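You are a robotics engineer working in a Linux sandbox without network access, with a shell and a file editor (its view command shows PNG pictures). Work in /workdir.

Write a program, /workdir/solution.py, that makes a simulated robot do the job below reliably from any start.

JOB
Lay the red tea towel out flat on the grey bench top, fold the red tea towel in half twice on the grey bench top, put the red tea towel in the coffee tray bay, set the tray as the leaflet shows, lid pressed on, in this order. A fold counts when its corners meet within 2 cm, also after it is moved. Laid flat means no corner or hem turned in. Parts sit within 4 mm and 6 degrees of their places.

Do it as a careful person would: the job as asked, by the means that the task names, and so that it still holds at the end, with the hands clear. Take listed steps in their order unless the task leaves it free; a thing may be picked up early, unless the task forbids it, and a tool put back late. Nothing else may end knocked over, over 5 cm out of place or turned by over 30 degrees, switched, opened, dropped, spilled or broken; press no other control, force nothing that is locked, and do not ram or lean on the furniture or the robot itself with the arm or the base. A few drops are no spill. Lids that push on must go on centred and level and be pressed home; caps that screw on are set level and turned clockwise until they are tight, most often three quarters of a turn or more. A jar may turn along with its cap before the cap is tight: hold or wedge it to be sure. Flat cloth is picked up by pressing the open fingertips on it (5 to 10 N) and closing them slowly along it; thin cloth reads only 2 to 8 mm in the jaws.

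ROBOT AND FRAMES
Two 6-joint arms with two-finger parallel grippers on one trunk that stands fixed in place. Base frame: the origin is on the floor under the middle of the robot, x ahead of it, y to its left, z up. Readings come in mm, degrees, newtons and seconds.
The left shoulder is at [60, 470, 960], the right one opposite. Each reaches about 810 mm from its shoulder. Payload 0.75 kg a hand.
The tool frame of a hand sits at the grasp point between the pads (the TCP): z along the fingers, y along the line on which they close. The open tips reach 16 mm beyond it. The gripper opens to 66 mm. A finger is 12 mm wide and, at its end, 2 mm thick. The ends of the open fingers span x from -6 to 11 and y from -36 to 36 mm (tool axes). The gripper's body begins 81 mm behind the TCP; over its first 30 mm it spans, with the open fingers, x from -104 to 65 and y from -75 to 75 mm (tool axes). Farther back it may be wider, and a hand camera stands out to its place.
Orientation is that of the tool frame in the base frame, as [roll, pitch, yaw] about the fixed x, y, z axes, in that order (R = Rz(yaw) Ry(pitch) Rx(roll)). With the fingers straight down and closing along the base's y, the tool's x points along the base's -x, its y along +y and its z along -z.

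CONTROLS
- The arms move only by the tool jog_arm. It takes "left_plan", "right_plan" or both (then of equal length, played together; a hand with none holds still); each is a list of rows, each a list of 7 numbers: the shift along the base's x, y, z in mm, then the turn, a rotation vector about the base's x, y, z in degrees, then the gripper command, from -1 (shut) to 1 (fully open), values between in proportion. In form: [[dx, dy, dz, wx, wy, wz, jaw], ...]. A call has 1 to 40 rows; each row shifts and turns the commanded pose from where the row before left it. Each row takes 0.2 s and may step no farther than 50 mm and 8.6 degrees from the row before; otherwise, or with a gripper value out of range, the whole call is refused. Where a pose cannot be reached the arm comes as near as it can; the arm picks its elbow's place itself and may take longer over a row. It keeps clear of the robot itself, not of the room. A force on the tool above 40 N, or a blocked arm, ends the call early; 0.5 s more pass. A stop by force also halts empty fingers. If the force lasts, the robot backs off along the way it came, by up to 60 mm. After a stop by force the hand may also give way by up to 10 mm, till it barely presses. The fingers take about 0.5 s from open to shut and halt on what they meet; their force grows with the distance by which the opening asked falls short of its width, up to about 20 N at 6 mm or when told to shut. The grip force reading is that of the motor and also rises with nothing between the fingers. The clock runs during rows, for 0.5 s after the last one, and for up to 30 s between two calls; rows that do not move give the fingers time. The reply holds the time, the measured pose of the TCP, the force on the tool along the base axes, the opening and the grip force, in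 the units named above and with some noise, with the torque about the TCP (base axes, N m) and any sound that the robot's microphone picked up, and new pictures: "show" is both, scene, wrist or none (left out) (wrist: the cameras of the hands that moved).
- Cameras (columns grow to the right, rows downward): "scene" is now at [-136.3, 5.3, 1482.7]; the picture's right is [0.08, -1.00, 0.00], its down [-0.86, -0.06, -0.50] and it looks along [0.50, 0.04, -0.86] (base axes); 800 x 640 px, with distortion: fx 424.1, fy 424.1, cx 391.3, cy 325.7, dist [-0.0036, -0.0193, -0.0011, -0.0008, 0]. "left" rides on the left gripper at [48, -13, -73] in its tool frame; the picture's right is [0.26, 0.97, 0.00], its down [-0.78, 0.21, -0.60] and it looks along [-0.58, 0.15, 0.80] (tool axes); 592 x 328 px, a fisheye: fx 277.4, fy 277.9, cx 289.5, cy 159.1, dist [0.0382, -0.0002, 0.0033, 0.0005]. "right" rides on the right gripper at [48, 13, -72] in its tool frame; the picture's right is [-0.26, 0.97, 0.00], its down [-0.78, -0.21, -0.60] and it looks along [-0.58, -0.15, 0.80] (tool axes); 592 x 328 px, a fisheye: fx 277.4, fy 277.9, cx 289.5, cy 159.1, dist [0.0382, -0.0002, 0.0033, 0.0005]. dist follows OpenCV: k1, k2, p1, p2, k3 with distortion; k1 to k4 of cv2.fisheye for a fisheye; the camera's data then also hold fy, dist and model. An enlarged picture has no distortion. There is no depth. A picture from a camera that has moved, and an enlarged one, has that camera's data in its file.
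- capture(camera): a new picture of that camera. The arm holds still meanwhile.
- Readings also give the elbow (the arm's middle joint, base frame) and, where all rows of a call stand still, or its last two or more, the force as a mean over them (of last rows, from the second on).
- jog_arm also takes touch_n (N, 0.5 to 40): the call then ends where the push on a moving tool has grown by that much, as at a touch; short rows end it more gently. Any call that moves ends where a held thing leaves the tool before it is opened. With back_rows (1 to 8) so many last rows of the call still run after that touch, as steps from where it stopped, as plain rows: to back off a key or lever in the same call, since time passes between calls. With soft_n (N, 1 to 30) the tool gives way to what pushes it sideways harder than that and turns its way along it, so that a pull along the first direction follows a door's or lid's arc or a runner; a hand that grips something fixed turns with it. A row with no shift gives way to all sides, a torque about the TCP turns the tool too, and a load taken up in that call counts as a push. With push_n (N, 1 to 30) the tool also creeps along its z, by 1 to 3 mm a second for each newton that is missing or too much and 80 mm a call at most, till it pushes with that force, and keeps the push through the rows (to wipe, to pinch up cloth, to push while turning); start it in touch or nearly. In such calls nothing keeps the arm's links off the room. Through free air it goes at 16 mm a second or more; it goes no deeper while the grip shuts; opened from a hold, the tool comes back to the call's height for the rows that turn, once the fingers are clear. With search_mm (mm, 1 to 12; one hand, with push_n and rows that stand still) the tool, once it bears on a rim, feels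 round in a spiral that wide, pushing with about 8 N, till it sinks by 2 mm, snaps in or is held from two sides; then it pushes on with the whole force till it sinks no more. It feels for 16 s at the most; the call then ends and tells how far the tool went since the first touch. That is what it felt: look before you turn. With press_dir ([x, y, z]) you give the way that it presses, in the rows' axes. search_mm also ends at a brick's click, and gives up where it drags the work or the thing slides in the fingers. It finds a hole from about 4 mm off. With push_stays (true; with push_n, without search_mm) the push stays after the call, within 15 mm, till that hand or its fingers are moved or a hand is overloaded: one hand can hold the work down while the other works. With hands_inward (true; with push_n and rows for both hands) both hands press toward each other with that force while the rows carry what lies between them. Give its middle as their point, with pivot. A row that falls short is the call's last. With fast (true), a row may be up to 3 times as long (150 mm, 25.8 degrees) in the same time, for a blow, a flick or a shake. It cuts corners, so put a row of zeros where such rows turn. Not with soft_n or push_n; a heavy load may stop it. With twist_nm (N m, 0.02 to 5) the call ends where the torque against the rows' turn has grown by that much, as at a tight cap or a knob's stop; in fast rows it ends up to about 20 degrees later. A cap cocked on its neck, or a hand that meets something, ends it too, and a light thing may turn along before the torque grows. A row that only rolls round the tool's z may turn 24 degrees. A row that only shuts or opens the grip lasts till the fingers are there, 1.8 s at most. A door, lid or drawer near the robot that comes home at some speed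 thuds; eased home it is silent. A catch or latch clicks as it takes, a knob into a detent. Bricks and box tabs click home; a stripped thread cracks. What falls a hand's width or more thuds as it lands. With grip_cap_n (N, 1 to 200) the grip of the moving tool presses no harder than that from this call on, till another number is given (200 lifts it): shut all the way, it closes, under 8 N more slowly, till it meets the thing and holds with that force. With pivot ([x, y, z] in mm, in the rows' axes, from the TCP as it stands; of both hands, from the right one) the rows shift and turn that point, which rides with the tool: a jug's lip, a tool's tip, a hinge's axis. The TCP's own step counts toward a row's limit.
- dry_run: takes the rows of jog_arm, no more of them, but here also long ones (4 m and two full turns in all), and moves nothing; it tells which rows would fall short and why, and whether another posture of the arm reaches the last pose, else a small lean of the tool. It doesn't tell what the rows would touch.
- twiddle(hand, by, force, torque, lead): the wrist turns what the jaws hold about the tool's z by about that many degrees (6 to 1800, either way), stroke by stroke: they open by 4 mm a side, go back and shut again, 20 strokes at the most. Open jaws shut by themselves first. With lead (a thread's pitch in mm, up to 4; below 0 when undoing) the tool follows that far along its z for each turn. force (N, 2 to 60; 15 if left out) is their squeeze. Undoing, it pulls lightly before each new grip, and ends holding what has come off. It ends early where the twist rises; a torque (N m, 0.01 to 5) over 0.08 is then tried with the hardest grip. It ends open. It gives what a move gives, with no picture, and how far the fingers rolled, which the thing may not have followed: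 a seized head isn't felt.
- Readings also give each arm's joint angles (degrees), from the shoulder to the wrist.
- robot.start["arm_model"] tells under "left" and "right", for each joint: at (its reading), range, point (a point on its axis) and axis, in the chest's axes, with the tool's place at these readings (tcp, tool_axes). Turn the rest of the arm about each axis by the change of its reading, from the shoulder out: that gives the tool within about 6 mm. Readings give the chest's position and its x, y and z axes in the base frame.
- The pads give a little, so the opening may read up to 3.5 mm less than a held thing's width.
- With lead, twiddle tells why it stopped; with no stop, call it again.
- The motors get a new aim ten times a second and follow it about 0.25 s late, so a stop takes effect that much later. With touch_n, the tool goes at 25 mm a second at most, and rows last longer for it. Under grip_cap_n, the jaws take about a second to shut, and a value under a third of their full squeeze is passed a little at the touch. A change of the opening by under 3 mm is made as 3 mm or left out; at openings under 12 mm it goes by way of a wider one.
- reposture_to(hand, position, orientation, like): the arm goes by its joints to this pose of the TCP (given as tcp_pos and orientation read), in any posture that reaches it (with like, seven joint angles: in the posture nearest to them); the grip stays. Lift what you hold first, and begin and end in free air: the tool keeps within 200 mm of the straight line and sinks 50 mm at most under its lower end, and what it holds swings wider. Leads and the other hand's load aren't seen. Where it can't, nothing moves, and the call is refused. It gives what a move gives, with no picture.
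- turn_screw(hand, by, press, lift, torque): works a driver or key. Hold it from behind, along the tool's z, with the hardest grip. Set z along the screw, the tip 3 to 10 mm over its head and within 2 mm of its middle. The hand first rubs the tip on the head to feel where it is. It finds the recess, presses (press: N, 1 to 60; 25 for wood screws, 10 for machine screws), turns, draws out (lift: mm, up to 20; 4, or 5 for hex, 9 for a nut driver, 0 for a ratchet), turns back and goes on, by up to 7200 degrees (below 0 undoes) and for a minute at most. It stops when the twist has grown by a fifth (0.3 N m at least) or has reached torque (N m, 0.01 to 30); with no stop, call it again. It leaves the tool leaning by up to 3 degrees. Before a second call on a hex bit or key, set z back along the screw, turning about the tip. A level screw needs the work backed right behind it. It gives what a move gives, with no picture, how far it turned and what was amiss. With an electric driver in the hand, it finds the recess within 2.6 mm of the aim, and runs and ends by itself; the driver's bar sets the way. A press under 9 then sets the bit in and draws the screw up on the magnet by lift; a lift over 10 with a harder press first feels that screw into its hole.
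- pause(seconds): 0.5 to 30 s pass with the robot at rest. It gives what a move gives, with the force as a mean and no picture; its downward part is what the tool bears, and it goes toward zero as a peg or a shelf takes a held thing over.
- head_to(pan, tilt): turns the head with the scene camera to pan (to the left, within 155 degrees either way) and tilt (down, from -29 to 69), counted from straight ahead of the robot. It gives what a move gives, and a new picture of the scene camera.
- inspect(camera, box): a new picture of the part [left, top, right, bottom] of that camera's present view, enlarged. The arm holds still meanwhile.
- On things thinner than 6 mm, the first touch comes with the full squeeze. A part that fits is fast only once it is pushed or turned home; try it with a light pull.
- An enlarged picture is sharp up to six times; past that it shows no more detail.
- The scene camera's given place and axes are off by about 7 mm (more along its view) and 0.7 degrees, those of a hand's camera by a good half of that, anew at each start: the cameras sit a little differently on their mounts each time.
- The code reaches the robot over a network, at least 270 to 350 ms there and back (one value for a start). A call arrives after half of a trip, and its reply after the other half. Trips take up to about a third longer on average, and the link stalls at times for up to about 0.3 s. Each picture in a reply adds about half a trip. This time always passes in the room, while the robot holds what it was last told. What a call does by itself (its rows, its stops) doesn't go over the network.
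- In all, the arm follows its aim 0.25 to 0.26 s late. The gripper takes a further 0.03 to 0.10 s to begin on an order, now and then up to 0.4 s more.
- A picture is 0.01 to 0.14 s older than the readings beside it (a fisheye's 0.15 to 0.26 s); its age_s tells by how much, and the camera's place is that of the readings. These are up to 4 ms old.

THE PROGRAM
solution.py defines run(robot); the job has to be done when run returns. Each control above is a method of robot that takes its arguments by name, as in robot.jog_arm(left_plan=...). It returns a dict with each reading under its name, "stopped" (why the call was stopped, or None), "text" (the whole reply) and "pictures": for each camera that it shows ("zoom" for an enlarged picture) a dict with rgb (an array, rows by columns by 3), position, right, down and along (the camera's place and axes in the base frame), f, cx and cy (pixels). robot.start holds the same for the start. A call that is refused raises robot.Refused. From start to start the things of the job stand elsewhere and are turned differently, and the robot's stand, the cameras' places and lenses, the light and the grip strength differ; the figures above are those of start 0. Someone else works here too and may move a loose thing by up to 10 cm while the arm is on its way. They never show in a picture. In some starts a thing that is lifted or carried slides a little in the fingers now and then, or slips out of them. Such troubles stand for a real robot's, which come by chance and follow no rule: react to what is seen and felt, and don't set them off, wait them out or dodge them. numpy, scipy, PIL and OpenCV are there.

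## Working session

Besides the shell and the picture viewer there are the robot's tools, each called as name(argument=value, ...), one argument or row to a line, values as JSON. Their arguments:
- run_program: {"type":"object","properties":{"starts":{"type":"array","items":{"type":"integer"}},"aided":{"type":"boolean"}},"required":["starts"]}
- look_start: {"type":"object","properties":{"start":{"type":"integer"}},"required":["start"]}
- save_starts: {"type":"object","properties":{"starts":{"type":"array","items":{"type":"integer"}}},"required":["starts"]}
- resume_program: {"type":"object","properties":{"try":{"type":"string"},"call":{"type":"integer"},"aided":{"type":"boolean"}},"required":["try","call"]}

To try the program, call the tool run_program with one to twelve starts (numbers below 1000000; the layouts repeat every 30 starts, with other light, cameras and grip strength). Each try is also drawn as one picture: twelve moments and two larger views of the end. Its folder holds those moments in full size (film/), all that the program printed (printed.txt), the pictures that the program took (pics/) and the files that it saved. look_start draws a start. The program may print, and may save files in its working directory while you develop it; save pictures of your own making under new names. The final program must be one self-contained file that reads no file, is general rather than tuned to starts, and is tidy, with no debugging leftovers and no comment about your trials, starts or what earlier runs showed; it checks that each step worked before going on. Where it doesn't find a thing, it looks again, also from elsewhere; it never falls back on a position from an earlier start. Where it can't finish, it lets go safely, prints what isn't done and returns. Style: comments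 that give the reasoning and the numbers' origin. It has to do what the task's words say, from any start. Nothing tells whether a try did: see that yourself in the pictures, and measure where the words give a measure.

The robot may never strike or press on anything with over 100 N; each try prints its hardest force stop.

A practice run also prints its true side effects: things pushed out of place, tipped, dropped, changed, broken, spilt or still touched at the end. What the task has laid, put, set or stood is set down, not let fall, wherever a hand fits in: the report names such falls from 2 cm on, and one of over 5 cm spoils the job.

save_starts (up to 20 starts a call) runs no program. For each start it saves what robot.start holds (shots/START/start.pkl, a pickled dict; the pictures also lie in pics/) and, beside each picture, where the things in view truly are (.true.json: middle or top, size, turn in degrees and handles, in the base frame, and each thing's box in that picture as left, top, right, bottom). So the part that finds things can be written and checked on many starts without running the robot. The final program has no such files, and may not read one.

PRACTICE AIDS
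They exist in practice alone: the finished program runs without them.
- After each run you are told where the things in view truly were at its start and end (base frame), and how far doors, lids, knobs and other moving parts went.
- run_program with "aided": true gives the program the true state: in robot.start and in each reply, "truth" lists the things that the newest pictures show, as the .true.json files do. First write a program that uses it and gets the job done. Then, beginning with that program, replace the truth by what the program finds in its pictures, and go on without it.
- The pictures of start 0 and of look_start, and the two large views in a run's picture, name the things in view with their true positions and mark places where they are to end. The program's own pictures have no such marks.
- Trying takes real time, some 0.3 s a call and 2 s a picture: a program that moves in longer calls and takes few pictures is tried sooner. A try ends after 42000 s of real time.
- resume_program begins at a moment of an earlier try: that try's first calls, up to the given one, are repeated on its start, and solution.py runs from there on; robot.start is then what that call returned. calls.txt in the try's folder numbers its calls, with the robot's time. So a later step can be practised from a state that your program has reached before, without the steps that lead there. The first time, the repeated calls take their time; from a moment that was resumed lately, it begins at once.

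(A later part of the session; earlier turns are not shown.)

```bash
cd /workdir; cat dev/cloth.py; cat dev/see.py
```

```text
# ---------------------------------------------------------------------------
# Handling cloth
# ---------------------------------------------------------------------------

AHEAD = vec(1, 0, 0)
SCOOP_WIDTH = 64


def pressing(newtons):
    return dict(push_n=newtons, press_dir=[0, 0, -1])


def holding(arm):
    """Empty jaws shut to 0.0 mm, or stop short of that with no force. One layer of cloth reads 1 to 2 mm."""
    return arm.jaw < -0.9 and arm.width > 0.3 and arm.bot.now[arm.name + "_grasp_force"] > 0.8


def keep(*arms):
    if not all(map(holding, arms)):
        L('   widths',[a.width for a in arms]) #D
        raise Undone("the towel left the fingers")


def travel(arm, p, R, height=880):
    """A way to a pose: straight up to a height that clears everything on the bench, across, and down."""
    start = at_height(arm.p, max(arm.p[2], height)), arm.R
    return [start, *arm.arc(at_height(p, max(p[2], height)), R, start=start), (p, R)]


def reaching(arm, tips, R):
    """The pose with the fingertips at a point, swung outward from R only as far as the reach demands."""
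    for lean in range(0, 60, 3):
        Q = leaning(R, toward(arm.bearing(tips)), lean)
        roll = arm.joints(tips - Q @ TIPS, Q)[5]
        Q = Q @ about_z(np.clip(roll, -165, 165) - roll)
        if arm.reaches(tips - Q @ TIPS, Q):
            break
    return tips - Q @ TIPS, Q


def upright(arm, spot, closing, tilts=(-9, 6), side=None):
    """Fingers closing along a level direction, leaning about it only as far as the reach demands."""
    if side is None:
        side = max(heading(closing) + vec(90, -90), key=lambda side: abs(wrap(side - arm.bearing(spot))))
    outward = toward(side) * np.sign(toward(side) @ (spot - arm.shoulder))
    for lean in range(0, 46, 3):
        R = leaning(down(side), outward, lean)
        if all(arm.reaches(at_height(spot, BENCH - 4) - TIP * R[:, 2], leaning(R, closing, tilt)) for tilt in tilts):
            return R
    raise Undone("it lies out of reach")


def park(bot, *arms):
    """Take hands to the sides, out of the head's view."""
    ways = {}
    for arm in arms:
        p = vec(300, 680 * arm.side, 1040)
        ways[arm] = travel(arm, p, arm.radial(p, 90, np.clip(arm.joints(arm.p, arm.R)[5], -90, 90)), 900)
    bot.move(ways, step=48, twist=8.4)


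def try_pinch(bot, hems, Rs, thick):
    Rs, touch, plans = dict(Rs), {}, {}

    def over(arm, height, tilt=0):
        R = leaning(Rs[arm], hems[arm].inward, tilt)
        return at_height(hems[arm].spot, height) - R @ TIPS, R

    def aim(arm):
        slope = Rs[arm][2, 1] * flat(Rs[arm][:, 1])
        hems[arm].align(arm.look(), 25, lambda p: touch[arm] + (p - arm.tips) @ slope)
    bot.move({arm: travel(arm, *over(arm, BENCH + 45, -9), 880 if dist(arm.tips, hem.spot) > 50 else 0)
              for arm, hem in hems.items()}, width=FULL_WIDTH, step=45)
    for arm, hem in hems.items():
        arm.calibrate()
        hem.align(arm.look(), 32)
    for arm, hem in hems.items():
        # The hand's true lean is off by some degrees, and a finger that hovers catches nothing. So it lands
        # on its inner finger and rolls over until the torque tells that the outer one bears too.
        arm.move(over(arm, BENCH + 25, -9), over(arm, BENCH + 13, -9), step=12, width=hem.width + 6)
        arm.rows(still(arm, 6), **pressing(6))
        arm.rows([[0, 0, 0, *(0.8 * np.cross(hem.inward, UP)), arm.jaw]] * 23, twist_nm=0.15, **pressing(6))
        hem.lv=rotation_vector(arm.R@Rs[arm].T)@np.cross(hem.inward,UP) #D
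        Rs[arm], touch[arm] = arm.R, arm.tips[2]
        arm.move((arm.p + 20 * UP, None), over(arm, touch[arm] + 14), step=12, width=hem.width)
    for arm, hem in hems.items():
        aim(arm)
        arm.settle(*over(arm, touch[arm] + 6), step=8)
        L('    ',arm.name[0],'shift',hem.shift[:2],'level %.1f z %.0f'%(hem.lv,touch[arm])) #D
        # Closing, the hand follows so that the inner finger keeps its place, and rolls to keep the outer one down.
        widths = np.append(np.linspace(arm.width, 12, 7), [0, 0, 0])
        rolls = np.diff(np.degrees(thick / np.maximum(widths, 14)))
        plans[arm] = still(arm, 8) + [[*(hem.sweep * less / 2 * hem.inward), *(roll * np.cross(hem.inward, UP)), jaw_for(width)]
                                      for less, roll, width in zip(-np.diff(widths), rolls, widths[1:])]
    bot.rows(plans, **pressing(max(hem.push for hem in hems.values())))
    bot.move({arm: [(arm.p + hem.rise * UP, None)] for arm, hem in hems.items()}, step=8)
    [held(a,hems[a]) for a in hems] #D


def pinch(bot, hems, Rs=None, thick=0.2, tries=4):
    """Pinch the cloth, {arm: Hem}, and raise it a little. A hand that comes up empty tries again further in."""
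    Rs = Rs or {arm: upright(arm, hem.spot, hem.inward) for arm, hem in hems.items()}
    for _ in range(tries):
        try_pinch(bot, hems, Rs, thick)
        hems = {arm: hem for arm, hem in hems.items() if not holding(arm)}
        if not hems:
            return
        for hem in hems.values():
            hem.depth += 2
    raise Undone("the cloth could not be pinched")


def lower_finger(R):
    """From the TCP to the tip of the lower finger, with the jaws open for scooping."""
    return R @ (TIPS - vec(0, np.sign(R[2, 1]) * SCOOP_WIDTH / 2, 0))


def lower_tip(arm):
    return arm.p + lower_finger(arm.R)


def shut_on_lower(arm):
    """Shut the jaws while the hand follows, so that the lower finger keeps its place under the cloth."""
    widths, lower = np.append(np.linspace(SCOOP_WIDTH, 12, 6), [0, 0, 0]), unit(lower_tip(arm) - arm.tips)
    arm.rows([[*(less / 2 * lower), 0, 0, 0, jaw_for(width)] for less, width in zip(-np.diff(widths), widths[1:])] + [[0] * 6 + [-1]] * 2)


def try_trace(arm, hem, R, holder):
    def at(along, depth, z, aside=0):
        Q = leaning(leaning(R, hem.leg, aside), hem.inward, 45)
        return at_height(hem.corner + along * hem.leg + depth * hem.inward, z) - lower_finger(Q), Q
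    arm.move(*travel(arm, *at(5, -30, BENCH + 30)), width=FULL_WIDTH, step=45)
    arm.calibrate()
    hem.align(arm.look(), 45)
    # Beside the holder the hand also leans away from it, and the finger feels for the bench before it goes under.
    entry = max((holder.tips - hem.corner) @ hem.leg - 48, 85)
    arm.move(at(entry - 45, -26, BENCH + 34, 28), at(entry - 45, -26, BENCH + 18, 28), width=SCOOP_WIDTH, step=28)
    arm.rows(still(arm, 8), **pressing(3))
    floor = lower_tip(arm)[2]
    off = hem_offset(arm.look(), at_height(hem.corner + (entry - 60) * hem.leg, floor), hem.inward)
    arm.move(at(entry - 40, off - 22, floor + 12, 28), at(entry, off - 22, floor + 4, 28), step=9)
    off = max(off, -4)      # a raised hem looks nearer than it is
    arm.go(*at(entry, off + 28, floor + 2, 28), step=7, **pressing(2))
    o = '' #D
    # The finger runs 3 cm in from the hem: nearer to it, the hem curls up and slips off.
    along, depth = 62, 31 + off / 4
    arm.move(at(entry - 12, off + 31, floor + 7, 28), at(max(along, entry - 70), (off + 31 + depth) / 2, floor + 8), step=8)
    # The last stretch goes by sight, until the corner lies 25 mm beside the finger.
    for look in range(8):
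        arm.go(*at(along, depth, floor + 6), step=8)
        lies, beside = on_finger(arm)
        o += ' %d,%d' % (beside, lies) #D
        if look == 0 and lies < 3:      # the finger has not got under: the hem has to be held higher and tauter
            holder.go(*reaching(holder, holder.tips + 15 * (hem.leg + hem.inward + UP), holder.R), step=8)
            break
        if beside < 30:
            shut_on_lower(arm)
            break
        along, depth = along - min(beside - 25, 13), depth - np.clip(lies - 28, 0, 10)
    L(_n[0], '   trace', arm.name[0], hem.shift[:2], 'floor %.0f entry %.0f off %.0f end %.0f %.0f:' % (floor, entry, off, along, depth), o, 'w', arm.width) #D
    return holding(arm)


def trace(arm, hem, R, holder):
    """Take a corner by its faces: a finger goes under the hem where the other hand holds it up, and runs along it."""
    for _ in range(3):
        if try_trace(arm, hem, R, holder):
            return
        arm.grip(SCOOP_WIDTH)
        arm.go(arm.p - 45 * arm.R[:, 2], step=12)
        keep(holder)
    raise Undone("a corner could not be scooped up")


class Pair:
    """Both hands on one edge of the towel, moved as one."""

    def __init__(self, bot, span, Rs, bite=24):
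        """`Rs` are the hands' orientations for when the edge runs from right to left; they hold it `bite` mm deep."""
        self.bot, self.span, self.Rs, self.bite, self.arms = bot, span, Rs, bite, (bot.left, bot.right)

    def pose(self, arm, tips, ahead, lean):
        return reaching(arm, tips, leaning(about_z(ahead) @ self.Rs[arm], toward(ahead), lean))

    def go(self, *way, **how):
        """Waypoints are (the middle between the fingertips, the heading square to the edge, the lean along it)."""
        self.bot.move({arm: [self.pose(arm, middle + arm.side * self.span / 2 * toward(ahead + 90), ahead, lean)
                             for middle, ahead, lean in way] for arm in self.arms}, **how)
        keep(*self.arms)


def drag(bot, paths):
    """Slide the towel under the shut fingertips, {arm: ten points}. Its layers cling to each other more than to the bench."""
    def pose(arm, p, z):
        return reaching(arm, at_height(p, z), leaning(down(arm.bearing(p) + 180), toward(arm.bearing(p)), 12))
    bot.move({arm: travel(arm, *pose(arm, path[0], BENCH + 40)) for arm, path in paths.items()}, width=0, step=45)
    bot.move({arm: [pose(arm, path[0], BENCH + 12)] for arm, path in paths.items()}, step=10)
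    bot.rows({arm: still(arm, 8) for arm in paths}, **pressing(3))
    for k in (1, 4, 7):
        bot.move({arm: [pose(arm, p, arm.tips[2]) for p in path[k:k + 3]] for arm, path in paths.items()}, step=4, **pressing(3))
    bot.move({arm: [(arm.p + 45 * UP, None)] for arm in paths}, step=12)
    park(bot, *paths)


def stroke_off(bot, width, way, path):
    """Both hands open and leave by a path of (mm on, mm up). The rear fingers lay down the flap that stood in the jaws."""
    arms = bot.left, bot.right
    bot.move({arm: [(arm.p, None)] for arm in arms}, width=width)
    bot.call("pause", seconds=0.5)
    bot.move({arm: [reaching(arm, arm.tips + on * way + up * UP, arm.R) for on, up in path] for arm in arms}, step=9)
    park(bot, *arms)


def hang(bot, holder, twist):
    """Hold the towel up so that its lowest corner is at a handy height, and return about where that is."""
    def hold(z):
        p = vec(350, 30 * holder.side, z)
        holder.swing(p, about_z(twist * holder.side) @ holder.radial(p, (1400 - z) * 0.18), step=25)
        bot.call("pause", seconds=1)
        keep(holder)
    hold(1400)
    below = holder.p[2] - neck(bot.zoom(at_height(holder.p, 1120), 440), holder.p)[2]
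    hold(np.clip(1150 + below, 1340, 1480))
    return at_height(holder.p, max(holder.p[2] - below, 1020))


def catch_pose(arm, p):
    return about_z(-20 * arm.side) @ arm.radial(p, -25, 180)


def wait_pose(arm):
    p = at_height(arm.shoulder + 420 * toward(-38 * arm.side), 1150)
    return p, catch_pose(arm, p)


def neck(view, near):
    """The middle of the hanging towel 20 mm above its lowest point, on the upright plane through `near`."""
    points = hanging_outline(view, near)
    low, across = lowest(points), np.cross(UP, unit(flat(near - view.position)))
    band = (points[(np.abs(points[:, 2] - low[2] - 20) < 3) & (np.hypot(*(points - low)[:, :2].T) < 60)] - low) @ across
    return low + 20 * UP + across * (band.min(initial=20) + band.max(initial=-20)) / 2


def catch(bot, arm, holder, twist, deeper):
    """Take the lowest corner of the hanging towel. Returns how far below the holder it hung, or 0."""
    spot = hang(bot, holder, twist)
    plumb = holder.p
    R = catch_pose(arm, spot)
    ahead = unit(flat(R[:, 2]))
    across = np.cross(UP, ahead)
    # The hand's true place is centimetres off up here, so it goes by its own camera: four looks from
    # side to side, of which only those count that show the corner between the fingers.
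    origins, rays = [], []
    for _ in range(9):
        arm.go(spot - 110 * ahead + (0, 25, -42, 42)[len(rays)] * across - 30 * UP, R, width=FULL_WIDTH)
        view = arm.look()
        try:
            seen = neck(view, spot)
        except Undone:      # it ends above the picture
            seen = at_height(plumb, spot[2] + 50)
        if abs((view.position + 95 * unit(seen - view.position) - arm.p) @ R[:, 1]) < 27 and abs(seen[2] - spot[2]) < 45:
            origins.append(view.position)
            rays.append(unit(seen - view.position))
            seen = meet(origins, rays) if len(rays) > 1 else seen
        spot = np.clip(np.clip(seen, spot - 55, spot + 55), at_height(plumb - 130, 990), plumb + (130, 130, -90))
        if len(rays) == 4:
            break
    arm.go(spot - 50 * ahead - 42 * UP, R)
    grasp = neck(arm.look(), spot) + deeper * ahead
    arm.move((grasp - 45 * UP - 30 * ahead, R), (grasp - 45 * UP, R), (grasp - 15 * UP, R), step=20)
    arm.go(grasp, R, step=8)
    arm.grip(0)
    C=corners(bot); L(_n[0],'  catch',arm.name[0],spot,'len %.0f w %.1f'%(plumb[2]-spot[2],arm.width),'true d',np.sort(np.linalg.norm(C-holder.p,axis=1)).round()) #D
    if holding(arm):
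        return plumb[2] - spot[2]
    arm.grip(FULL_WIDTH)
    arm.go(spot - 110 * ahead - 50 * UP, R)
    return 0


def hand_over(bot, holder, taker):
    """The holder lets go, beside the other hand so that the towel falls clear of it."""
    high, low = vec(360, 110 * holder.side, 1300), vec(360, 110 * taker.side, 1200)
    bot.move({holder: holder.arc(high, holder.radial(high, 30)), taker: taker.arc(low, taker.radial(low, 35, 60 * taker.side))})
    holder.grip(FULL_WIDTH)
    holder.go(holder.p - 90 * toward(holder.bearing(high)))
    p = vec(380, 60 * taker.side, 1320)
    taker.swing(p, taker.radial(p, 20))
# ---------------------------------------------------------------------------
# Seeing the towel
# ---------------------------------------------------------------------------

# The towel's size when it lies flat, measured in the head's picture.
LENGTH, WIDTH = 392.0, 295.0


def red(view, tint=0.33):
    """Red cloth: green and blue both far under red and close to each other, unlike wood."""
    r, g, b = np.moveaxis(cv2.GaussianBlur(view.rgb, (0, 0), 0.8).astype(np.float32) + 4, -1, 0)
    mask = (r - g > 0.17 * r) & (np.abs(g - b) < tint * (r - g)) & (r > 35)
    return cv2.morphologyEx(mask.astype(np.uint8), cv2.MORPH_OPEN, np.ones((3, 3), np.uint8))


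def votes(view):
    """1 on cloth, -1 on bare bench, 0 where the dark fingers hide which it is."""
    cloth, light = red(view), view.rgb.max(2)
    bare = (light > 0.4 * np.percentile(light, 90)) & (cloth == 0)
    return cloth.astype(np.float32) - cv2.erode(bare.astype(np.uint8), np.ones((3, 3), np.uint8))


def sample(view, image, points):
    uv = view.pixel(points).astype(np.float32)
    return cv2.remap(image, uv[..., 0], uv[..., 1], cv2.INTER_LINEAR)


def grid(origin, u, v, rows, columns):
    """Points a millimetre apart, so many to either side of an origin along two directions."""
    a, b = np.mgrid[-rows:rows + 1, -columns:columns + 1]
    return origin + a[..., None] * u + b[..., None] * v


def outlines(mask, least=150):
    """Outlines of the patches of a mask, the largest first."""
    found = cv2.findContours(mask, cv2.RETR_EXTERNAL, cv2.CHAIN_APPROX_NONE)[0]
    return [c[:, 0].astype(float) for c in sorted(found, key=cv2.contourArea, reverse=True)
            if cv2.contourArea(c) >= least]


def meet(origins, rays):
    """The point nearest to some rays."""
    across = [np.eye(3) - np.outer(d, d) for d in rays]
    return np.linalg.solve(sum(across), sum(A @ o for A, o in zip(across, origins)))


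def hanging_outline(view, plumb):
    """The outline of the hanging towel, on the upright plane through `plumb` that faces the camera.

    It comes into a hand's picture from above, which tells it from red things in the room behind."""
    facing = unit(flat(plumb - view.position))
    for outline in outlines(red(view)):
        d = view.ray(outline)
        points = view.position + d * ((plumb - view.position) @ facing / np.maximum(d @ facing, 0.05))[:, None]
        if np.hypot(*(points - plumb)[:, :2].T).min() < 90 and (outline[:, 1].min() < 3 or not view.fisheye):
            return points
    raise Undone("the hanging towel is not in sight")


def lowest(points):
    return points[points[:, 2] < points[:, 2].min() + 1].mean(0)


class Corner:
    """A vertex of the towel's outline with the directions of the two edges that leave it."""

    def __init__(self, ring, i):
        self.tip, self.legs, middles = ring[i], [], []
        for way in (1, -1):
            leg = ring[(i + way * np.arange(5, 28)) % len(ring)]
            along = np.linalg.svd(leg - leg.mean(0))[2][0]
            self.legs.append(along * np.sign(along @ (leg[-1] - leg[0])))
            middles.append(leg.mean(0))
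        self.angle = float(np.degrees(np.arccos(np.clip(self.legs[0] @ self.legs[1], -1, 1))))
        self.point = meet(middles, self.legs) if 40 < self.angle < 140 else self.tip
        self.blunt = dist(self.point, self.tip)


def evenly(outline, pitch):
    """An outline with its points so many mm apart, running anticlockwise."""
    run = np.append(0, np.cumsum(np.linalg.norm(np.diff(outline, axis=0), axis=1)))
    ring = np.column_stack([np.interp(np.arange(0, run[-1], pitch), run, outline[:, k]) for k in range(3)])
    return ring if cv2.contourArea(ring[:, :2].astype(np.float32), oriented=True) > 0 else ring[::-1]


def vertices(ring, reach):
    """Where an outline turns outward by over 34 degrees within so many points to either side. Wavy hems stay under that."""
    back, on = ring - np.roll(ring, reach, 0), np.roll(ring, -reach, 0) - ring
    bend = np.degrees(np.arctan2(np.cross(back, on)[:, 2], (back * on).sum(1)))
    return np.flatnonzero((bend == ndimage.maximum_filter1d(bend, 2 * reach + 1, mode="wrap")) & (bend > 34))


class Spread:
    """The towel as it lies on the bench: its outline and the corners of that."""

    def __init__(self, view, z=BENCH + 2):
        self.view = view
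        patches = [view.on_level(outline, z) for outline in outlines(red(view))]
        # Red things beyond the arms' reach are not the towel.
        patches = [p for p in patches if (abs(np.median(p, 0)[:2] - (480, 100)) < (330, 700)).all()]
        if not patches:
            raise Undone("the towel is not in sight on the bench")
        self.outline = ndimage.gaussian_filter1d(patches[0], 1.5, axis=0, mode="wrap")
        self.ring = evenly(self.outline, 2)
        self.area = cv2.contourArea(self.ring[:, :2].astype(np.float32))
        self.corners = [Corner(self.ring, i) for i in vertices(self.ring, 12)]

    def depth(self, point):
        """How far a point lies inside the outline."""
        return cv2.pointPolygonTest(self.ring[:, :2].astype(np.float32), (float(point[0]), float(point[1])), True)

    def quad(self, ahead=0):
        """The corners near left, near right, far left and far right, looking along a heading."""
        if len(self.corners) < 4:
            raise Undone("the towel does not show four corners")
        return [max(self.corners, key=lambda c: c.point @ toward(ahead + off)) for off in (135, -135, 45, -45)]


class Hem:
    """Where to pinch a hem: `along` mm from its corner, the inner finger `depth` mm onto the cloth."""

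    # How far the hand follows the inner finger in closing (0 to 1), how high it then rises (mm), how hard it presses (N).
    sweep, rise, push = 1, 30, 6

    def __init__(self, corner, leg, other_leg, along=22, depth=24):
        self.corner, self.leg, self.other_leg = flat(corner), unit(flat(leg)), unit(flat(other_leg))
        self.inward = np.cross(UP, self.leg) * np.sign(np.cross(UP, self.leg) @ self.other_leg)
        self.along, self.depth = along, depth
        self.shift = np.zeros(3)    # from where the head saw it to where the hand does

    width = property(lambda self: self.depth + 13)
    spot = property(lambda self: self.corner + self.along * self.leg + (self.depth - self.width / 2) * self.inward)
    grasp = property(lambda self: self.corner + self.along * self.leg + self.depth * self.inward)

    def align(self, view, reach, level=lambda p: BENCH + 2):
        """Move the corner to where a picture shows it; `level` gives the bench's height in that camera's frame."""
        wedge = grid(self.corner, self.leg, self.other_leg, 80, 80)
        off = grid(np.zeros(2), vec(1, 0), vec(0, 1), 80, 80)
        seen = sample(view, votes(view), wedge + np.multiply.outer(level(wedge), UP))
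        gain = seen[::-1, ::-1].cumsum(0).cumsum(1)[::-1, ::-1] - 0.1 * (off * off).sum(-1)
        best = np.unravel_index(np.argmax(np.where(abs(off).max(-1) <= reach, gain, -np.inf)), gain.shape)
        shift = wedge[best] - self.corner
        self.corner, self.shift = wedge[best], self.shift + shift
        return shift

    def to_crease(self, view):
        """How far inward from the corner the cloth ends, as it shows against the bench."""
        band = grid(self.corner + 40 * self.leg + 200 * self.inward + (BENCH + 2) * UP, self.inward, self.leg, 100, 15)
        return 100 + int(np.argmax(sample(view, votes(view), band).sum(1).cumsum()))


class Patch(Hem):
    """Where to pinch with both fingers on the cloth, which needs no aim."""

    def __init__(self, spot, closing):
        super().__init__(spot - 17 * closing, np.cross(UP, closing), closing, 0, 47)

    def align(self, view, reach, level=None):
        return np.zeros(3)


def hem_offset(view, point, inward, reach=35):
    """How far inward from a point the cloth begins."""
    band = grid(point, inward, np.cross(UP, inward), reach, 20)
    return int(np.argmin(sample(view, votes(view), band).sum(1).cumsum() + abs(np.arange(-reach, reach + 1)))) - reach


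class Pleat(Patch):
    """Where to pinch up a pleat square to a hem, which makes an arch of the hem."""

    sweep, push = 0, 10

    def __init__(self, point, across):
        super().__init__(point + 14 * across, np.cross(UP, across))
        self.across = across

    def align(self, view, reach, level=lambda p: BENCH + 2):
        edge = self.spot - 14 * self.across
        shift = hem_offset(view, at_height(edge, level(edge)), self.across, reach) * self.across
        self.corner = self.corner + shift
        return shift


def covered(arm, view, points):
    """Whether the hand's camera shows cloth at points given in tool axes. Its sheen counts too; no wood is that near."""
    return sample(view, red(view, 0.7).astype(np.float32), arm.p + points @ arm.R.T) > 0.5


def run_length(flags):
    """How many flags are set from the start on, passing over stray ones."""
    return int(np.argmax(np.append(0, np.where(flags, 1, -1).cumsum())))


def on_finger(arm):
    """How far up the lower finger the cloth lies, and how far its corner stands out toward the camera (40: out of sight)."""
    view, lower = arm.look(), vec(0, -np.sign(arm.R[2, 1]), 0)
    tip = TIPS + arm.width / 2 * lower
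    depth = run_length(covered(arm, view, grid(tip + 0.5 * lower + vec(2, 0, -25), lower, vec(0, 0, -1), 0, 25))[0])
    plane = grid(tip + vec(30, 0, -np.clip(depth, 12, 30)), vec(1, 0, 0), lower, 24, 14)
    corner = max(plane[covered(arm, view, plane)], key=lambda p: p[0] + 1.7 * p @ lower, default=tip)
    return depth, corner[0] - tip[0] if view.pixel(arm.p + arm.R @ corner)[1] > 7 else 40


def overhang(arm):
    """How far the side hem stands out beyond the shut fingertips, toward the camera."""
    return run_length(covered(arm, arm.look(), grid(TIPS + vec(27, 0, 5), vec(1, 0, 0), vec(0, 1, 0), 20, 7)).any(1)) + 7


def creases(view, points):
    """How plainly an edge runs along the rows of a grid of points, 0 to 1. A hem shows as a thin line even on cloth."""
    strip = sample(view, np.log(view.rgb.astype(np.float32) + 10), points)
    step = np.linalg.norm(ndimage.gaussian_filter(strip, (2.5, 1, 0), order=(0, 1, 0)), axis=2)
    return np.clip((step / np.median(step) - 2) / 3, 0, 1)


def hem_shows(view, start, way, length):
    """How much of a hem can be followed from a corner, 0 to 1."""
    seen = creases(view, grid(start + length / 2 * way, way, np.cross(UP, way), length // 2, 50))[::4]
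    best = -0.3 * abs(np.arange(-50, 51.0))
    for row in seen:
        best = row + np.maximum(best, ndimage.maximum_filter1d(best, 3) - 0.15)
    return best.max() / len(seen)


def find_end(view, guess, ahead, width, reach=70):
    """The middle of a free end of the cloth and the heading in which it points, found by its three edges."""
    seen, half = votes(view), int(width / 2)
    a, b = np.mgrid[-55:56, -half - 10:half + 11]
    outside = np.maximum(a, abs(b) - width / 2)
    template = np.where(abs(outside) < 10, -np.sign(outside), 0).astype(np.float32)

    def match(ahead):
        u, v = toward(ahead), toward(ahead + 90)
        plan = sample(view, seen, grid(at_height(guess, BENCH + 2), u, v, 55 + reach, half + 10 + reach))
        _, score, _, (j, i) = cv2.minMaxLoc(cv2.matchTemplate(plan, template, cv2.TM_CCORR))
        return score / abs(template).sum(), flat(guess) + (i - reach) * u + (j - reach) * v, ahead
    score, end, ahead = max(map(match, ahead + np.arange(-24, 25)), key=lambda found: found[0])
    L('   end %.2f'%score,end[:2],'%.0f'%ahead,'guess off',(end-guess)[:2]) #D
    if score < 0.3:
        raise Undone("the towel's far end does not lie flat")
    return end, ahead


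class Piece:
    """The folded towel as the head sees it: the least rectangle round it, lengthwise along about a heading."""

    def __init__(self, spread, ahead):
        def extent(ahead):
            return np.percentile(spread.ring @ about_z(ahead)[:, :2], (3, 97), axis=0)
        self.spread = spread
        self.ahead = min(ahead + np.arange(-40, 40, 0.5), key=lambda ahead: np.ptp(extent(ahead), axis=0).prod())
        self.u, self.v = toward(self.ahead), toward(self.ahead + 90)
        self.length, self.width = np.ptp(extent(self.ahead), axis=0)
        self.middle = extent(self.ahead).mean(0) @ (self.u, self.v)
        L('   piece',self.middle[:2],'%.0f  %.0f x %.0f fill %.3f'%(self.ahead,self.length,self.width,spread.area/self.length/self.width)) #D

    def corner(self, end, side):
        """The corner at the far (1) or near (-1) end, on the left (1) or right (-1) side."""
        return self.middle + end * self.length / 2 * self.u + side * self.width / 2 * self.v

    def gap(self, bot, ends, length, z=BENCH + 3):
        """How far apart the corners lie on the open, right side, for a piece that is to be so long.

        A layer that falls short shows its hem. One that overshoots hides the other, but makes the piece larger."""
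        seen = max(stagger(bot, self.corner(end, -1), -end * self.u, self.v, z) for end in ends)
        return max(seen, self.length - length - 4, self.width - WIDTH / 2 - 3)


def innermost_hem(view, corner, edge, inward):
    """How far inside the outline the last hem runs that leaves a corner about along an edge.

    A hem on cloth is a faint but sharp step in brightness, which 44 mm of its length lift out of the weave."""
    light, steps = np.log(view.rgb[..., 0].astype(np.float32) + 10), []
    for slant in np.linspace(-0.4, 0.4, 21):
        way = unit(edge + slant * inward)
        strip = sample(view, light, grid(corner + 14 * edge + 22 * way + 42 * inward, way / 2, inward / 2, 44, 96))
        fine, broad = (ndimage.gaussian_filter(strip, (4, blur), order=(0, 1)) for blur in (1.1, 2.5))
        steps.append(abs(np.median(fine - broad, 0)))
    plain = np.max(steps, 0) / np.median(steps)
    # The weave alone comes to seven times the median. What is much weaker than an edge beside it is only its echo.
    hems = (plain > 8) & (plain == ndimage.maximum_filter1d(plain, 9)) & (plain > 0.25 * ndimage.maximum_filter1d(plain, 21))
    return np.flatnonzero(hems[12:-12]).max(initial=0) / 2


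def stagger(bot, near, u, v, z):
    """How far apart the layers end at a corner of the folded towel. From there, u and v point along its edges.

    Layers that cross make steps in the outline, and the others show by their hems."""
    spread = Spread(bot.zoom(at_height(near + 45 * (u + v), z), 133), z)
    ring = evenly(spread.outline, 0.5)
    close = np.linalg.norm(ring - ring[np.argmin(ring @ (u + v))], axis=1) < 50
    corner = at_height((ring[close] @ u).min() * u + (ring[close] @ v).min() * v, z)
    ends = [(innermost_hem(spread.view, corner, v, u), innermost_hem(spread.view, corner, u, v))]
    ends += [((ring[i] - corner) @ u, (ring[i] - corner) @ v) for i in vertices(ring, 6) if close[i]]
    checked(bot, spread.view, corner, u, v, ends) #D
    return np.hypot(*np.max(ends, 0))
```

```bash
cd /workdir; cat dev/core.py; cat dev/dbg.py; cat dev/wrap.py
```

```text
import copy

import cv2
import numpy as np
from scipy import ndimage
from scipy.optimize import least_squares, linear_sum_assignment
from scipy.spatial.transform import Rotation

# ---------------------------------------------------------------------------
# Geometry (mm, degrees, base frame)
# ---------------------------------------------------------------------------

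UP = np.array([0.0, 0.0, 1.0])


def vec(*a):
    return np.array(a, float)


def unit(v):
    v = np.asarray(v, float)
    return v / (np.linalg.norm(v) + 1e-12)


def flat(v):
    return vec(v[0], v[1], 0)


def at_height(p, z):
    return vec(p[0], p[1], z)


def dist(a, b):
    """Distance as seen from above."""
    return float(np.hypot(a[0] - b[0], a[1] - b[1]))


def heading(v):
    return float(np.degrees(np.arctan2(v[1], v[0])))


def toward(deg):
    return vec(np.cos(np.radians(deg)), np.sin(np.radians(deg)), 0)


def wrap(deg):
    return (deg + 180) % 360 - 180


def turn(axis, deg):
    return Rotation.from_rotvec(unit(axis) * deg, degrees=True).as_matrix()


def about_y(deg):
    return turn([0, 1, 0], deg)


def about_z(deg):
    return turn(UP, deg)


def rotation_vector(R):
    return Rotation.from_matrix(R).as_rotvec(degrees=True)


def between(R0, R1, t):
    return Rotation.from_rotvec(rotation_vector(R1 @ R0.T) * t, degrees=True).as_matrix() @ R0


def down(camera_side):
    """Fingers straight down, the hand camera (tool x) toward the given heading."""
    return about_z(camera_side + 180) @ about_y(180)


def leaning(R, way, deg):
    """R with the fingertips swung toward the horizontal direction `way`."""
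    return turn(np.cross(flat(way), UP), deg) @ R


# ---------------------------------------------------------------------------
# Cameras
# ---------------------------------------------------------------------------

class View:
    """One picture with the geometry of the camera that took it."""

    def __init__(self, pic):
        self.rgb = np.ascontiguousarray(pic["rgb"])
        self.position = np.array(pic["position"], float)
        self.axes = np.column_stack([pic["right"], pic["down"], pic["along"]]).astype(float)
        self.f = vec(pic["f"], pic.get("fy", pic["f"]))
        self.centre = vec(pic["cx"], pic["cy"])
        self.k = np.array(pic.get("dist", np.zeros(5)), float)
        self.fisheye = pic.get("model") == "fisheye"

    def corrected(self, error):
        """The same picture from a camera shifted (mm) and turned (degrees) about its own axes."""
        view = copy.copy(self)
        view.position = self.position + self.axes @ error[:3]
        view.axes = self.axes @ Rotation.from_rotvec(error[3:], degrees=True).as_matrix()
        return view

    def _bend(self, xy):
        x, y = xy[..., 0], xy[..., 1]
        k1, k2, p1, p2, k3 = self.k
        r2 = x * x + y * y
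        s = 1 + r2 * (k1 + r2 * (k2 + r2 * k3))
        return np.stack([x * s + 2 * p1 * x * y + p2 * (r2 + 2 * x * x),
                         y * s + p1 * (r2 + 2 * y * y) + 2 * p2 * x * y], -1)

    def _spread(self, t):
        return 1 + sum(k * t ** (2 * i + 2) for i, k in enumerate(self.k))

    def pixel(self, points):
        d = (np.asarray(points, float) - self.position) @ self.axes
        if self.fisheye:
            r = np.hypot(d[..., 0], d[..., 1]) + 1e-9
            t = np.arctan2(r, d[..., 2])
            xy = d[..., :2] * (t * self._spread(t) / r)[..., None]
        else:
            xy = self._bend(d[..., :2] / np.maximum(d[..., 2:], 1e-3))
        return self.centre + self.f * xy

    def ray(self, uv):
        seen = (np.asarray(uv, float) - self.centre) / self.f
        if self.fisheye:
            r = np.linalg.norm(seen, axis=-1, keepdims=True) + 1e-9
            t = r
            for _ in range(6):
                t = r / self._spread(t)
            d = np.concatenate([seen / r * np.sin(t), np.cos(t)], -1)
        else:
            xy = seen
            for _ in range(6):
                xy = xy + seen - self._bend(xy)
            d = np.concatenate([xy, np.ones_like(xy[..., :1])], -1)
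            d /= np.linalg.norm(d, axis=-1, keepdims=True)
        return d @ self.axes.T

    def on_level(self, uv, z):
        d = self.ray(uv)
        return self.position + d * ((z - self.position[2]) / np.minimum(d[..., 2], -1e-3))[..., None]


# ---------------------------------------------------------------------------
# Arms
# ---------------------------------------------------------------------------

# Link lengths and the upper arm's crank, as robot.start["arm_model"] gives them.
UPPER_ARM, FOREARM, HAND, CRANK = 305.9, 300.0, 200.0, 11.31
TIP = 16.0          # the fingertips reach this far beyond the TCP
TIPS = vec(4, 0, TIP)
# Outline of a finger's end as its camera sees it (tool axes, y from the jaw's face), measured in a hand picture.
FINGER = np.array([[13.2, 8.5, -4], [9, 1, TIP], [9, 0.3, TIP], [-1, 0.3, TIP], [-5.4, 0.3, -9]])
FULL_WIDTH = 66.0
# Half the play that friction leaves between aim and reading in waist, shoulder and elbow.
PLAY = vec(0.25, 0.58, 0.48)
# The joints' stiffness in N mm per degree, which matches how the force grows when the hand presses.
STIFFNESS = vec(750, 4600, 4000, 175, 650, 175)


class Arm:
    """One arm. Every move is planned from the measured pose, with the joints' play taken up."""

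    def __init__(self, bot, name):
        self.bot, self.name = bot, name
        self.side = 1 if name == "left" else -1
        self.shoulder = vec(60, 470 * self.side, 960)
        self.slack = np.zeros(3)    # the side of its play on which each joint rests, -1 to 1
        self.strain = np.zeros(6)   # how far each joint's command lies beyond it while the hand bears on something
        self.jaw = 1.0 if self.width > 30 else -1.0
        self.camera_error = np.zeros(6)

    p = property(lambda self: np.array(self.bot.now[self.name + "_tcp_pos"], float))
    R = property(lambda self: Rotation.from_euler("xyz", self.bot.now[self.name + "_orientation"], degrees=True).as_matrix())
    tips = property(lambda self: self.p + self.R @ TIPS)
    width = property(lambda self: self.bot.now[self.name + "_gripper_width"])
    force = property(lambda self: np.array(self.bot.now[self.name + "_ft_force"], float))

    def bearing(self, p):
        return heading(flat(p) - self.shoulder)

    def radial(self, p, pitch, roll=0):
        """The tool in the arm's own plane: pitch 0 is level, 90 down; roll 0 has the camera below."""
        return about_z(self.bearing(p)) @ about_y(90 + pitch) @ about_z(roll)

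    def joints(self, p, R):
        """Waist, shoulder, elbow, forearm roll, wrist pitch and wrist roll for a pose."""
        w = p - HAND * R[:, 2] - self.shoulder
        d = min(np.linalg.norm(w), UPPER_ARM + FOREARM - 0.01)
        lift = np.degrees(np.arccos((UPPER_ARM ** 2 + d * d - FOREARM ** 2) / (2 * UPPER_ARM * d)))
        bend = np.degrees(np.arccos((d * d - UPPER_ARM ** 2 - FOREARM ** 2) / (2 * UPPER_ARM * FOREARM)))
        waist = heading(w)
        shoulder = np.degrees(np.arctan2(np.hypot(w[0], w[1]), w[2])) - lift - CRANK
        M = (about_z(waist) @ about_y(shoulder + bend + CRANK)).T @ R
        pitch, roll = np.degrees(np.arccos(np.clip(M[2, 2], -1, 1))), heading(M[:, 2])
        N = (about_z(roll) @ about_y(pitch)).T @ M
        return vec(waist, shoulder, bend + CRANK, roll, pitch, heading(N[:, 0]))

    def pose(self, q):
        waist = about_z(q[0])
        fore = waist @ about_y(q[1] + q[2])
        R = fore @ about_z(q[3]) @ about_y(q[4]) @ about_z(q[5])
        upper = waist @ about_y(q[1] + CRANK)
        return self.shoulder + UPPER_ARM * upper[:, 2] + FOREARM * fore[:, 2] + HAND * R[:, 2], R

    def reaches(self, p, R):
        """True with a few degrees in hand at the shoulder (70), elbow and wrist (126, 175) limits."""
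        q = self.joints(p, R)
        return q[1] < 66 and q[2] > 28 and abs(q[3]) < 168 and 8 < q[4] < 121 and abs(q[5]) < 168

    def _aim(self, p, R):
        """The command that brings the arm to rest at a pose, given its sag and its play."""
        q = self.joints(p, R) + self.strain
        q[:3] += vec(0, -0.0022 * dist(p, self.shoulder), -0.5) + PLAY * self.slack
        return self.pose(q)

    def aims(self, way):
        """Commands for the present pose and for each (p, R) of a way."""
        p0, R0 = self.p, self.R
        out = [self._aim(p0, R0)]
        self.strain = np.zeros(6)
        for p, R in way:
            p, R = np.asarray(p, float), R0 if R is None else R
            t = 1 - min(1.0, 15 / (np.linalg.norm(p - p0) + 1e-6))
            change = (self.joints(p, R) - self.joints(p0 + (p - p0) * t, between(R0, R, t)))[:3]
            self.slack = np.where(np.abs(change) > 0.09, np.sign(change), self.slack)
            out.append(self._aim(p, R))
            p0, R0 = p, R
        return out

    def arc(self, p, R, n=8, start=None):
        """Waypoints along which all joints turn evenly, so that the wrist never flips."""
        q0, q1 = self.joints(*(start or (self.p, self.R))), self.joints(p, R)
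        return [self.pose(q0 + (q1 - q0) * t) for t in np.linspace(0, 1, n + 1)[1:]]

    def move(self, *way, **how):
        return self.bot.move({self: way}, **how)

    def go(self, p, R=None, **how):
        return self.move((p, R), **how)

    def load(self, force):
        """Press with the fingertips by so much more. Each joint takes up just its share, so they do not skid."""
        q = self.joints(self.p, self.R)
        levers = np.array([(p + R @ TIPS - self.tips) / np.radians(0.1) for p, R in map(self.pose, q + 0.1 * np.eye(6))])
        p0, R0 = self.pose(q + self.strain)
        self.strain = self.strain + levers @ force / STIFFNESS
        p1, R1 = self.pose(q + self.strain)
        if self.rows([[*(p1 - p0) / 3, *rotation_vector(R1 @ R0.T) / 3, self.jaw]] * 3 + still(self, 3))["stopped"]:
            self.strain = np.zeros(6)
        return self.strain.any()

    def settle(self, p, R, within=1.5, tries=4, **how):
        """Go to a pose and correct until the reading agrees with it."""
        for _ in range(tries):
            self.go(p, R, **how)
            if np.linalg.norm(self.p - p) < within:
                break

    def rows(self, rows, **options):
        return self.bot.rows({self: rows}, **options)

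    def grip(self, width, **options):
        return self.rows([[0, 0, 0, 0, 0, 0, jaw_for(width)]], **options)

    def swing(self, p, R, **how):
        return self.move(*self.arc(p, R), **how)

    def look(self):
        return View(self.bot.call("capture", camera=self.name)["pictures"][self.name]).corrected(self.camera_error)

    def calibrate(self):
        """Find the open fingertips in the hand's picture and put its camera right by them.

        The fingers are dark, so this needs something lighter behind them; it tells whether that was so."""
        view = View(self.bot.call("capture", camera=self.name)["pictures"][self.name])
        light = np.log(cv2.GaussianBlur(view.rgb.max(2).astype(np.float32), (0, 0), 0.7) + 10)
        points, seen, search = [], [], 26
        for side in (-1, 1):
            outline = self.p + ((FINGER + [0, self.width / 2, 0]) * [1, side, 1]) @ self.R.T
            uv = view.pixel(outline)
            left, top = origin = np.floor(uv.min(0)).astype(int) - 5
            columns, rows = np.ceil(uv.max(0)).astype(int) + 6 - origin
            edge = np.zeros((rows, columns), np.float32)
            for a, b in zip(uv[:-1], uv[1:]):
                outward = 1.5 * side * unit([a[1] - b[1], b[0] - a[0]])
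                for point in np.linspace(a, b, 2 * int(np.linalg.norm(b - a)) + 2):
                    for sign in (1, -1):
                        edge[tuple(np.round(point + sign * outward - origin).astype(int)[::-1])] += sign
            window = light[top - search:top + rows + search, left - search:left + columns + search]
            _, contrast, _, at = cv2.minMaxLoc(cv2.matchTemplate(window, edge / edge.clip(0).sum(), cv2.TM_CCORR))
            if contrast < 0.4:
                return False
            points.append(outline[2])
            seen.append(uv[2] + at - search)
        likely = vec(2.5, 2.5, 4, 0.35, 0.35, 0.35)     # the size of the mount's errors, as specified
        self.camera_error = least_squares(
            lambda e: np.concatenate([(view.corrected(e).pixel(points) - seen).ravel(), e / likely]), np.zeros(6)).x
        return True


def still(arm, n):
    return [[0, 0, 0, 0, 0, 0, arm.jaw]] * n


def jaw_for(width):
    return float(np.clip(2 * width / FULL_WIDTH - 1, -1, 1))


class Undone(Exception):
    """A step did not come out as it should."""


class Bot:
    """The robot with its latest readings."""

    def __init__(self, robot):
        self.robot = robot
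        self.now = dict(robot.start)
        self.scene = self.facing = None
        self.scene_error = np.zeros(6)
        self.left, self.right = Arm(self, "left"), Arm(self, "right")

    clock = property(lambda self: self.now["clock"])

    def call(self, control, **arguments):
        reply = getattr(self.robot, control)(**arguments)
        self.now.update(reply)
        if "scene" in reply.get("pictures", {}):
            self.scene = View(reply["pictures"]["scene"]).corrected(self.scene_error)
        return reply

    def rows(self, plans, **options):
        for arm, rows in plans.items():
            arm.jaw = rows[-1][6]
        return self.call("jog_arm", **{arm.name + "_plan": np.array(rows, float).tolist() for arm, rows in plans.items()},
                         **options)

    def move(self, ways, step=35, twist=7.5, width=None, **options):
        """Move one arm or both in step through their waypoints; `step` is mm per 0.2 s row."""
        aims = {arm: arm.aims(way) for arm, way in ways.items()}
        plans = {arm: [] for arm in ways}
        for i in range(len(next(iter(ways.values())))):
            legs = {arm: np.concatenate([a[i + 1][0] - a[i][0], rotation_vector(a[i + 1][1] @ a[i][1].T)])
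                    for arm, a in aims.items()}
            n = int(np.ceil(max(max(np.linalg.norm(leg[:3]) / step, np.linalg.norm(leg[3:]) / twist, 1)
                                for leg in legs.values())))
            for arm, leg in legs.items():
                if width is not None:
                    arm.jaw = jaw_for(width)
                plans[arm] += [(leg / n).tolist() + [arm.jaw]] * n
        for first in range(0, len(next(iter(plans.values()))), 40):
            reply = self.rows({arm: rows[first:first + 40] for arm, rows in plans.items()}, **options)
            if reply["stopped"]:
                break
        return reply

    def face(self, pan, tilt):
        if (pan, tilt) != self.facing:
            self.call("head_to", pan=pan, tilt=tilt)
            self.facing = pan, tilt

    def zoom(self, point, size):
        """An enlarged picture, `size` scene pixels wide, around a point."""
        rows, columns = self.scene.rgb.shape[:2]
        half = np.minimum(vec(size, 0.8 * size), vec(columns, rows)) / 2
        middle = np.clip(self.scene.pixel(point), half, vec(columns, rows) - half)
        box = [int(a) for a in (*(middle - half), *(middle + half))]
        return View(self.call("inspect", camera="scene", box=box)["pictures"]["zoom"]).corrected(self.scene_error)


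def look_for(bot, name, pan, tilt, find):
    """What `find` returns with the head turned so. Where it finds nothing, the head looks again from either side."""
    for aside, lower in ((0, 0), (20, 4), (-20, -4)):
        bot.face(pan + aside, tilt + lower)
        try:
            found = find()
        except Undone:
            continue
        if found is not None:
            bot.face(pan, tilt)
            return found
    raise Undone(name + " is not in sight")
import pickle
np.set_printoptions(precision=1,suppress=True,linewidth=170)
_f=open('log.txt','w'); _n=[0]
def L(*a): print(*a,file=_f,flush=True)
_call=Bot.call
class Cut(Exception): pass
def _c(self,control,**k):
    if self.now['clock']>P.get('T',1e9): raise Cut()
    r=_call(self,control,**k); _n[0]+=1
    if r.get('stopped'): L('   STOP',_n[0],r['stopped'][:100])
    for l in r['text'].split('\n'):
        if 'sound' in l or 'short' in l: L('   ',_n[0],l[:140])
    for a in ('left','right'):
        q=self.now[a+'_joint angles']; bad=q[5]<0 or abs(q[4])>170
        if bad!=_flip.get(a,False): L('   FLIP',_n[0],a,q); _flip[a]=bad
    return r
_flip={}; P={}; _t=[]
Bot.call=_c
def st(a,tag=''): L(_n[0],tag,a.bot.now['clock'],a.name[0],'p',a.p,'F',a.force,'w',a.width,a.bot.now[a.name+'_grasp_force'])
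def towel(b):
    t=[x for x in b.now.get('truth',[]) if x['name']=='red tea towel']
    return t[0] if t else None
def pt(b,tag=''):
    t=towel(b); L(_n[0],tag,'t=%.0f'%b.now['clock'],t and ' '.join('%d,%d,%d'%(c[0],c[1],c[2]-740) for c in t['own_corners'])+' top %d open %.2f'%(t['top_z']-740,t['lies_open']))
def corners(b): return np.array(towel(b)['own_corners'],float) if towel(b) else np.zeros((4,3))
def near(b,p):
    C=corners(b); return flat(C[np.argmin(np.hypot(*(C-p)[:,:2].T))])
def thing(b,n): return [x for x in b.now['truth'] if x['name']==n][0]
def look(b,tag,yc=-30):
    v=b.zoom(vec(430,yc,740),400); s=Spread(v); pt(b,tag)
    L('  area %.0f'%(s.area/1000),[(c.point[:2].astype(int).tolist(),int(c.angle),int(c.blunt)) for c in s.corners]); return s
_k=[0]
def dbg(im): _k[0]+=1; cv2.imwrite('dbg%03d.png'%_k[0],im)
def show(v,item,curves=None):
    im=v.rgb[...,::-1].copy()
    for c,col in ((curves,(255,0,255)),(item.shape.outline(item.pose[None],v.position),(0,255,0))):
        if c is not None:
            for p in v.pixel(c).reshape(-1,2):
                if abs(p).max()<2000: cv2.circle(im,tuple(int(x) for x in p*16),12,col,-1,cv2.LINE_AA,4)
    _k[0]+=1; cv2.imwrite('dbg%03d_%03d.jpg'%(_k[0],_n[0]),im)
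def tr(b,item,goal):
    if 'truth' not in b.now: return
    T=[x for x in b.now['truth'] if x['name'] in('espresso cup','sugar pot','milk flask','sugar pot lid') and (x['name']=='sugar pot lid')==(item.kind=='lid')]; t=[x for x in b.now['truth'] if x['name']=='coffee tray']
    if not T or not t: return
    c=(item.top+item.foot)/2; x=min(T,key=lambda x:dist(x['centre'],c)); rings=placed(RINGS,[*t[0]['centre'][:2],t[0]['yaw']+90]); ring=min(rings,key=lambda r:dist(r,goal.top))
    tt=vec(*x['centre'])-at_height(ring,(goal.top+goal.foot)[2]/2); L('      true',tt,x['foot_top_z'] if item.kind=='lid' and 'foot_top_z' in x else '','tilt',x['tilt'],'%.0f'%item.tilt,'ERR',c-(goal.top+goal.foot)/2-tt)
def drawn(v,curves):
    im=v.rgb[...,::-1].copy()
    for p in np.nan_to_num(v.pixel(curves).reshape(-1,2)):
        if abs(p).max()<2000: cv2.circle(im,tuple(int(x) for x in p*16),12,(255,0,255),-1,cv2.LINE_AA,4)
    return im
def pf(b,tag='',*_):
    if 'truth' not in b.now: return
    if not towel(b) or tag in('held','down'): b.call('capture',camera='scene')
    t=towel(b)
    if not t: return
    C=corners(b); D=np.linalg.norm(C[:,None]-C,axis=2); o=np.sort(D[np.triu_indices(4,1)])
    y=[x for x in b.now['truth'] if x['name']=='coffee tray bay']; K=np.array(t['corners'])[:,:2]
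    L(_n[0],tag,'t=%.0f'%b.now['clock'],' '.join('%d,%d,%d'%(c[0],c[1],c[2]-740) for c in C),'top %d open %.2f'%(t['top_z']-740,t['lies_open']),'GAP',*(o[[0,1,5]].round() if o[5]<100 else o[:2].round()),*(['bay',K.min(0)-y[0]['top'][:2],K.max(0)-y[0]['top'][:2]] if y and tag[:3]=='BAY' else []))
SITES={265.4:([440.4,52.2,.4],[659.6,-27.5,-.1],218,290,87,[422.7,589.3,-6.4],-4),361.8:([489.2,-104.4,-.5],[711,-187.1,-1.7],268,293,0,[482.7,426,-2.9],-4.7),
882.6:([413.8,-43.5,-.6],[632.9,-121.3,-2],236,290,0,[412.9,515,-.3],11.6),408.8:([460,7.6,.7],[699.3,-87.2,-.3],237,290,43,[451.4,569.9,-1.8],4.7),
247.8:([397.1,-154.1,.3],[623.6,-242.8,-1.2],222,284,-21,[425.7,380.8,5.8],2.2),266.9:([447.5,-96.9,-.2],[675.8,-194.1,-2.1],225,290,0,[448.7,450.3,-1.2],10)}
def resumed(b):
    b.call('head_to',pan=8,tilt=47); t=np.array(thing(b,'coffee tray')['centre'][:2])
    home,leaflet,edge,near,middle,tray,e=min(SITES.values(),key=lambda s:dist(s[5],t))
    s=Site.__new__(Site); s.bot=b; s.home,s.leaflet,s.tray=vec(*home),vec(*leaflet),vec(*tray); s.edge,s.near,s.middle,s.aside=edge,near,middle,home[1]+545
    b.scene_error[2]=e; return s
def crease(view,end,h,width,half):
    u=toward(h); M=sample(view,votes(view),grid(at_height(end-half*u,BENCH+2),u,toward(h+90),60,int(width/2))); n=M.shape[1]
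    return np.array([half+60-int(np.argmin(M[:,k].sum(1).cumsum())) for k in (slice(n-45,n-15),slice(15,45))])
def held(a,hem):
    a.look()
    if not towel(a.bot): return
    C=corners(a.bot); C=C[np.linalg.norm(C-a.tips,axis=1)<70]; s=np.sign(a.R[:,1]@hem.inward)
    L('     HOLD',a.name[0],'a%d d%d'%(hem.along,hem.depth),'w %.1f f %.0f'%(a.width,a.bot.now[a.name+'_grasp_force']),*['(%.0f %.0f %.0f)'%tuple((c-a.tips)@a.R*(1,s,-1)) for c in C])
def uv(b,h,tag=''):
    if not towel(b): return
    C=corners(b); z=C[:,2]-740; C=(C-C[np.argmin(z+1e-3*np.arange(4))])@about_z(h); D=np.linalg.norm(C[:,None]-C,axis=2)
    L(_n[0],tag,'UV',*['(%.0f %.0f %.0f)'%(c[0],c[1],k) for c,k in zip(C,z)],'top %d MAX %.0f'%(towel(b)['top_z']-740,D.max()))
def snap(b,tag,p,size=133):
    v=b.zoom(at_height(p,742),size); _k[0]+=1
    pickle.dump((v.__dict__,corners(b),p),open('snap%03d_%s.pkl'%(_k[0],tag),'wb')); return v
_rng=np.random.default_rng()
def draw(hems):
    if not P.get('scan') or not all(getattr(h,'near',0) for h in hems.values()): return 6,6
    for h in hems.values():
        h.along,h.depth,h.bias,h.sweep=[float(_rng.choice(c)) for c in ((22,33,44),(17,21,25),(-1.5,-.5,.5),(0,1))]; h.along+=h.extra
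    return float(_rng.choice((5,10))),int(_rng.choice((2,6)))
def bites(b):
    C=corners(b)
    for a in (b.left,b.right):
        D=C[np.argsort(-a.side*C[:,1])[:2]]; D=D[np.argsort(D[:,2])]; L('   BITE',a.name[0],'%.0f'%(295-(a.tips[2]-D[0,2])),*['%.0f'%x for x in (D[1]-a.tips)*(1,a.side,1)],'%.0f'%np.linalg.norm(D[1]-D[0]))
def checked(b,v,c,u,w,ends):
    C=corners(b); C=C[np.argsort(np.linalg.norm(C-c,axis=1))]; C=C[:2] if dist(C[2],c)>300 else C; _k[0]+=1
    L(_n[0],'   CHECK %.0f true %.0f (%.0f %.0f z%.0f)'%(np.hypot(*np.max(ends,0)),np.linalg.norm(C[:,None]-C,axis=2).max(),np.ptp(C@u),np.ptp(C@w),np.ptp(C[:,2])),*['%d,%d'%e for e in ends])
    pickle.dump((v.__dict__,C,c,u,w),open('check%03d.pkl'%_n[0],'wb'))
_run=run
def run(robot):
    P.update(PARAMS)
    try: _run(robot)
    except Cut: L('CUT')
    except Exception:
        import traceback; L(traceback.format_exc()[-900:])
```

```bash
cd /workdir; cat tl.sh; ls runs 2>/dev/null | tail -3; ls | head -30; d=$(ls -d */168* 2>/dev/null | head -3); echo $d
```

```text
#!/bin/bash
# tl.sh run [grep]: towel logs
for d in /workdir/runs/$1_*; do echo "#### ${d##*/}"; grep -v "torque grew\|^scene\|\^\^\|File \"solution.py\", line [0-9]*, in run\|try: _run" $d/log.txt | grep -E "${2:-.}" | sed -E 's/ +/ /g' | cut -c1-${W:-170}; done
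168_start26
168_start27
168_start28
__pycache__
b.sh
be.sh
bp.sh
bt.sh
bx.sh
cl.sh
dev
final.sh
last.sh
pics
runs
shots
show.sh
solution.py
start0
tl.sh
tmp
z.sh
runs/168_start17 runs/168_start18 runs/168_start19
```

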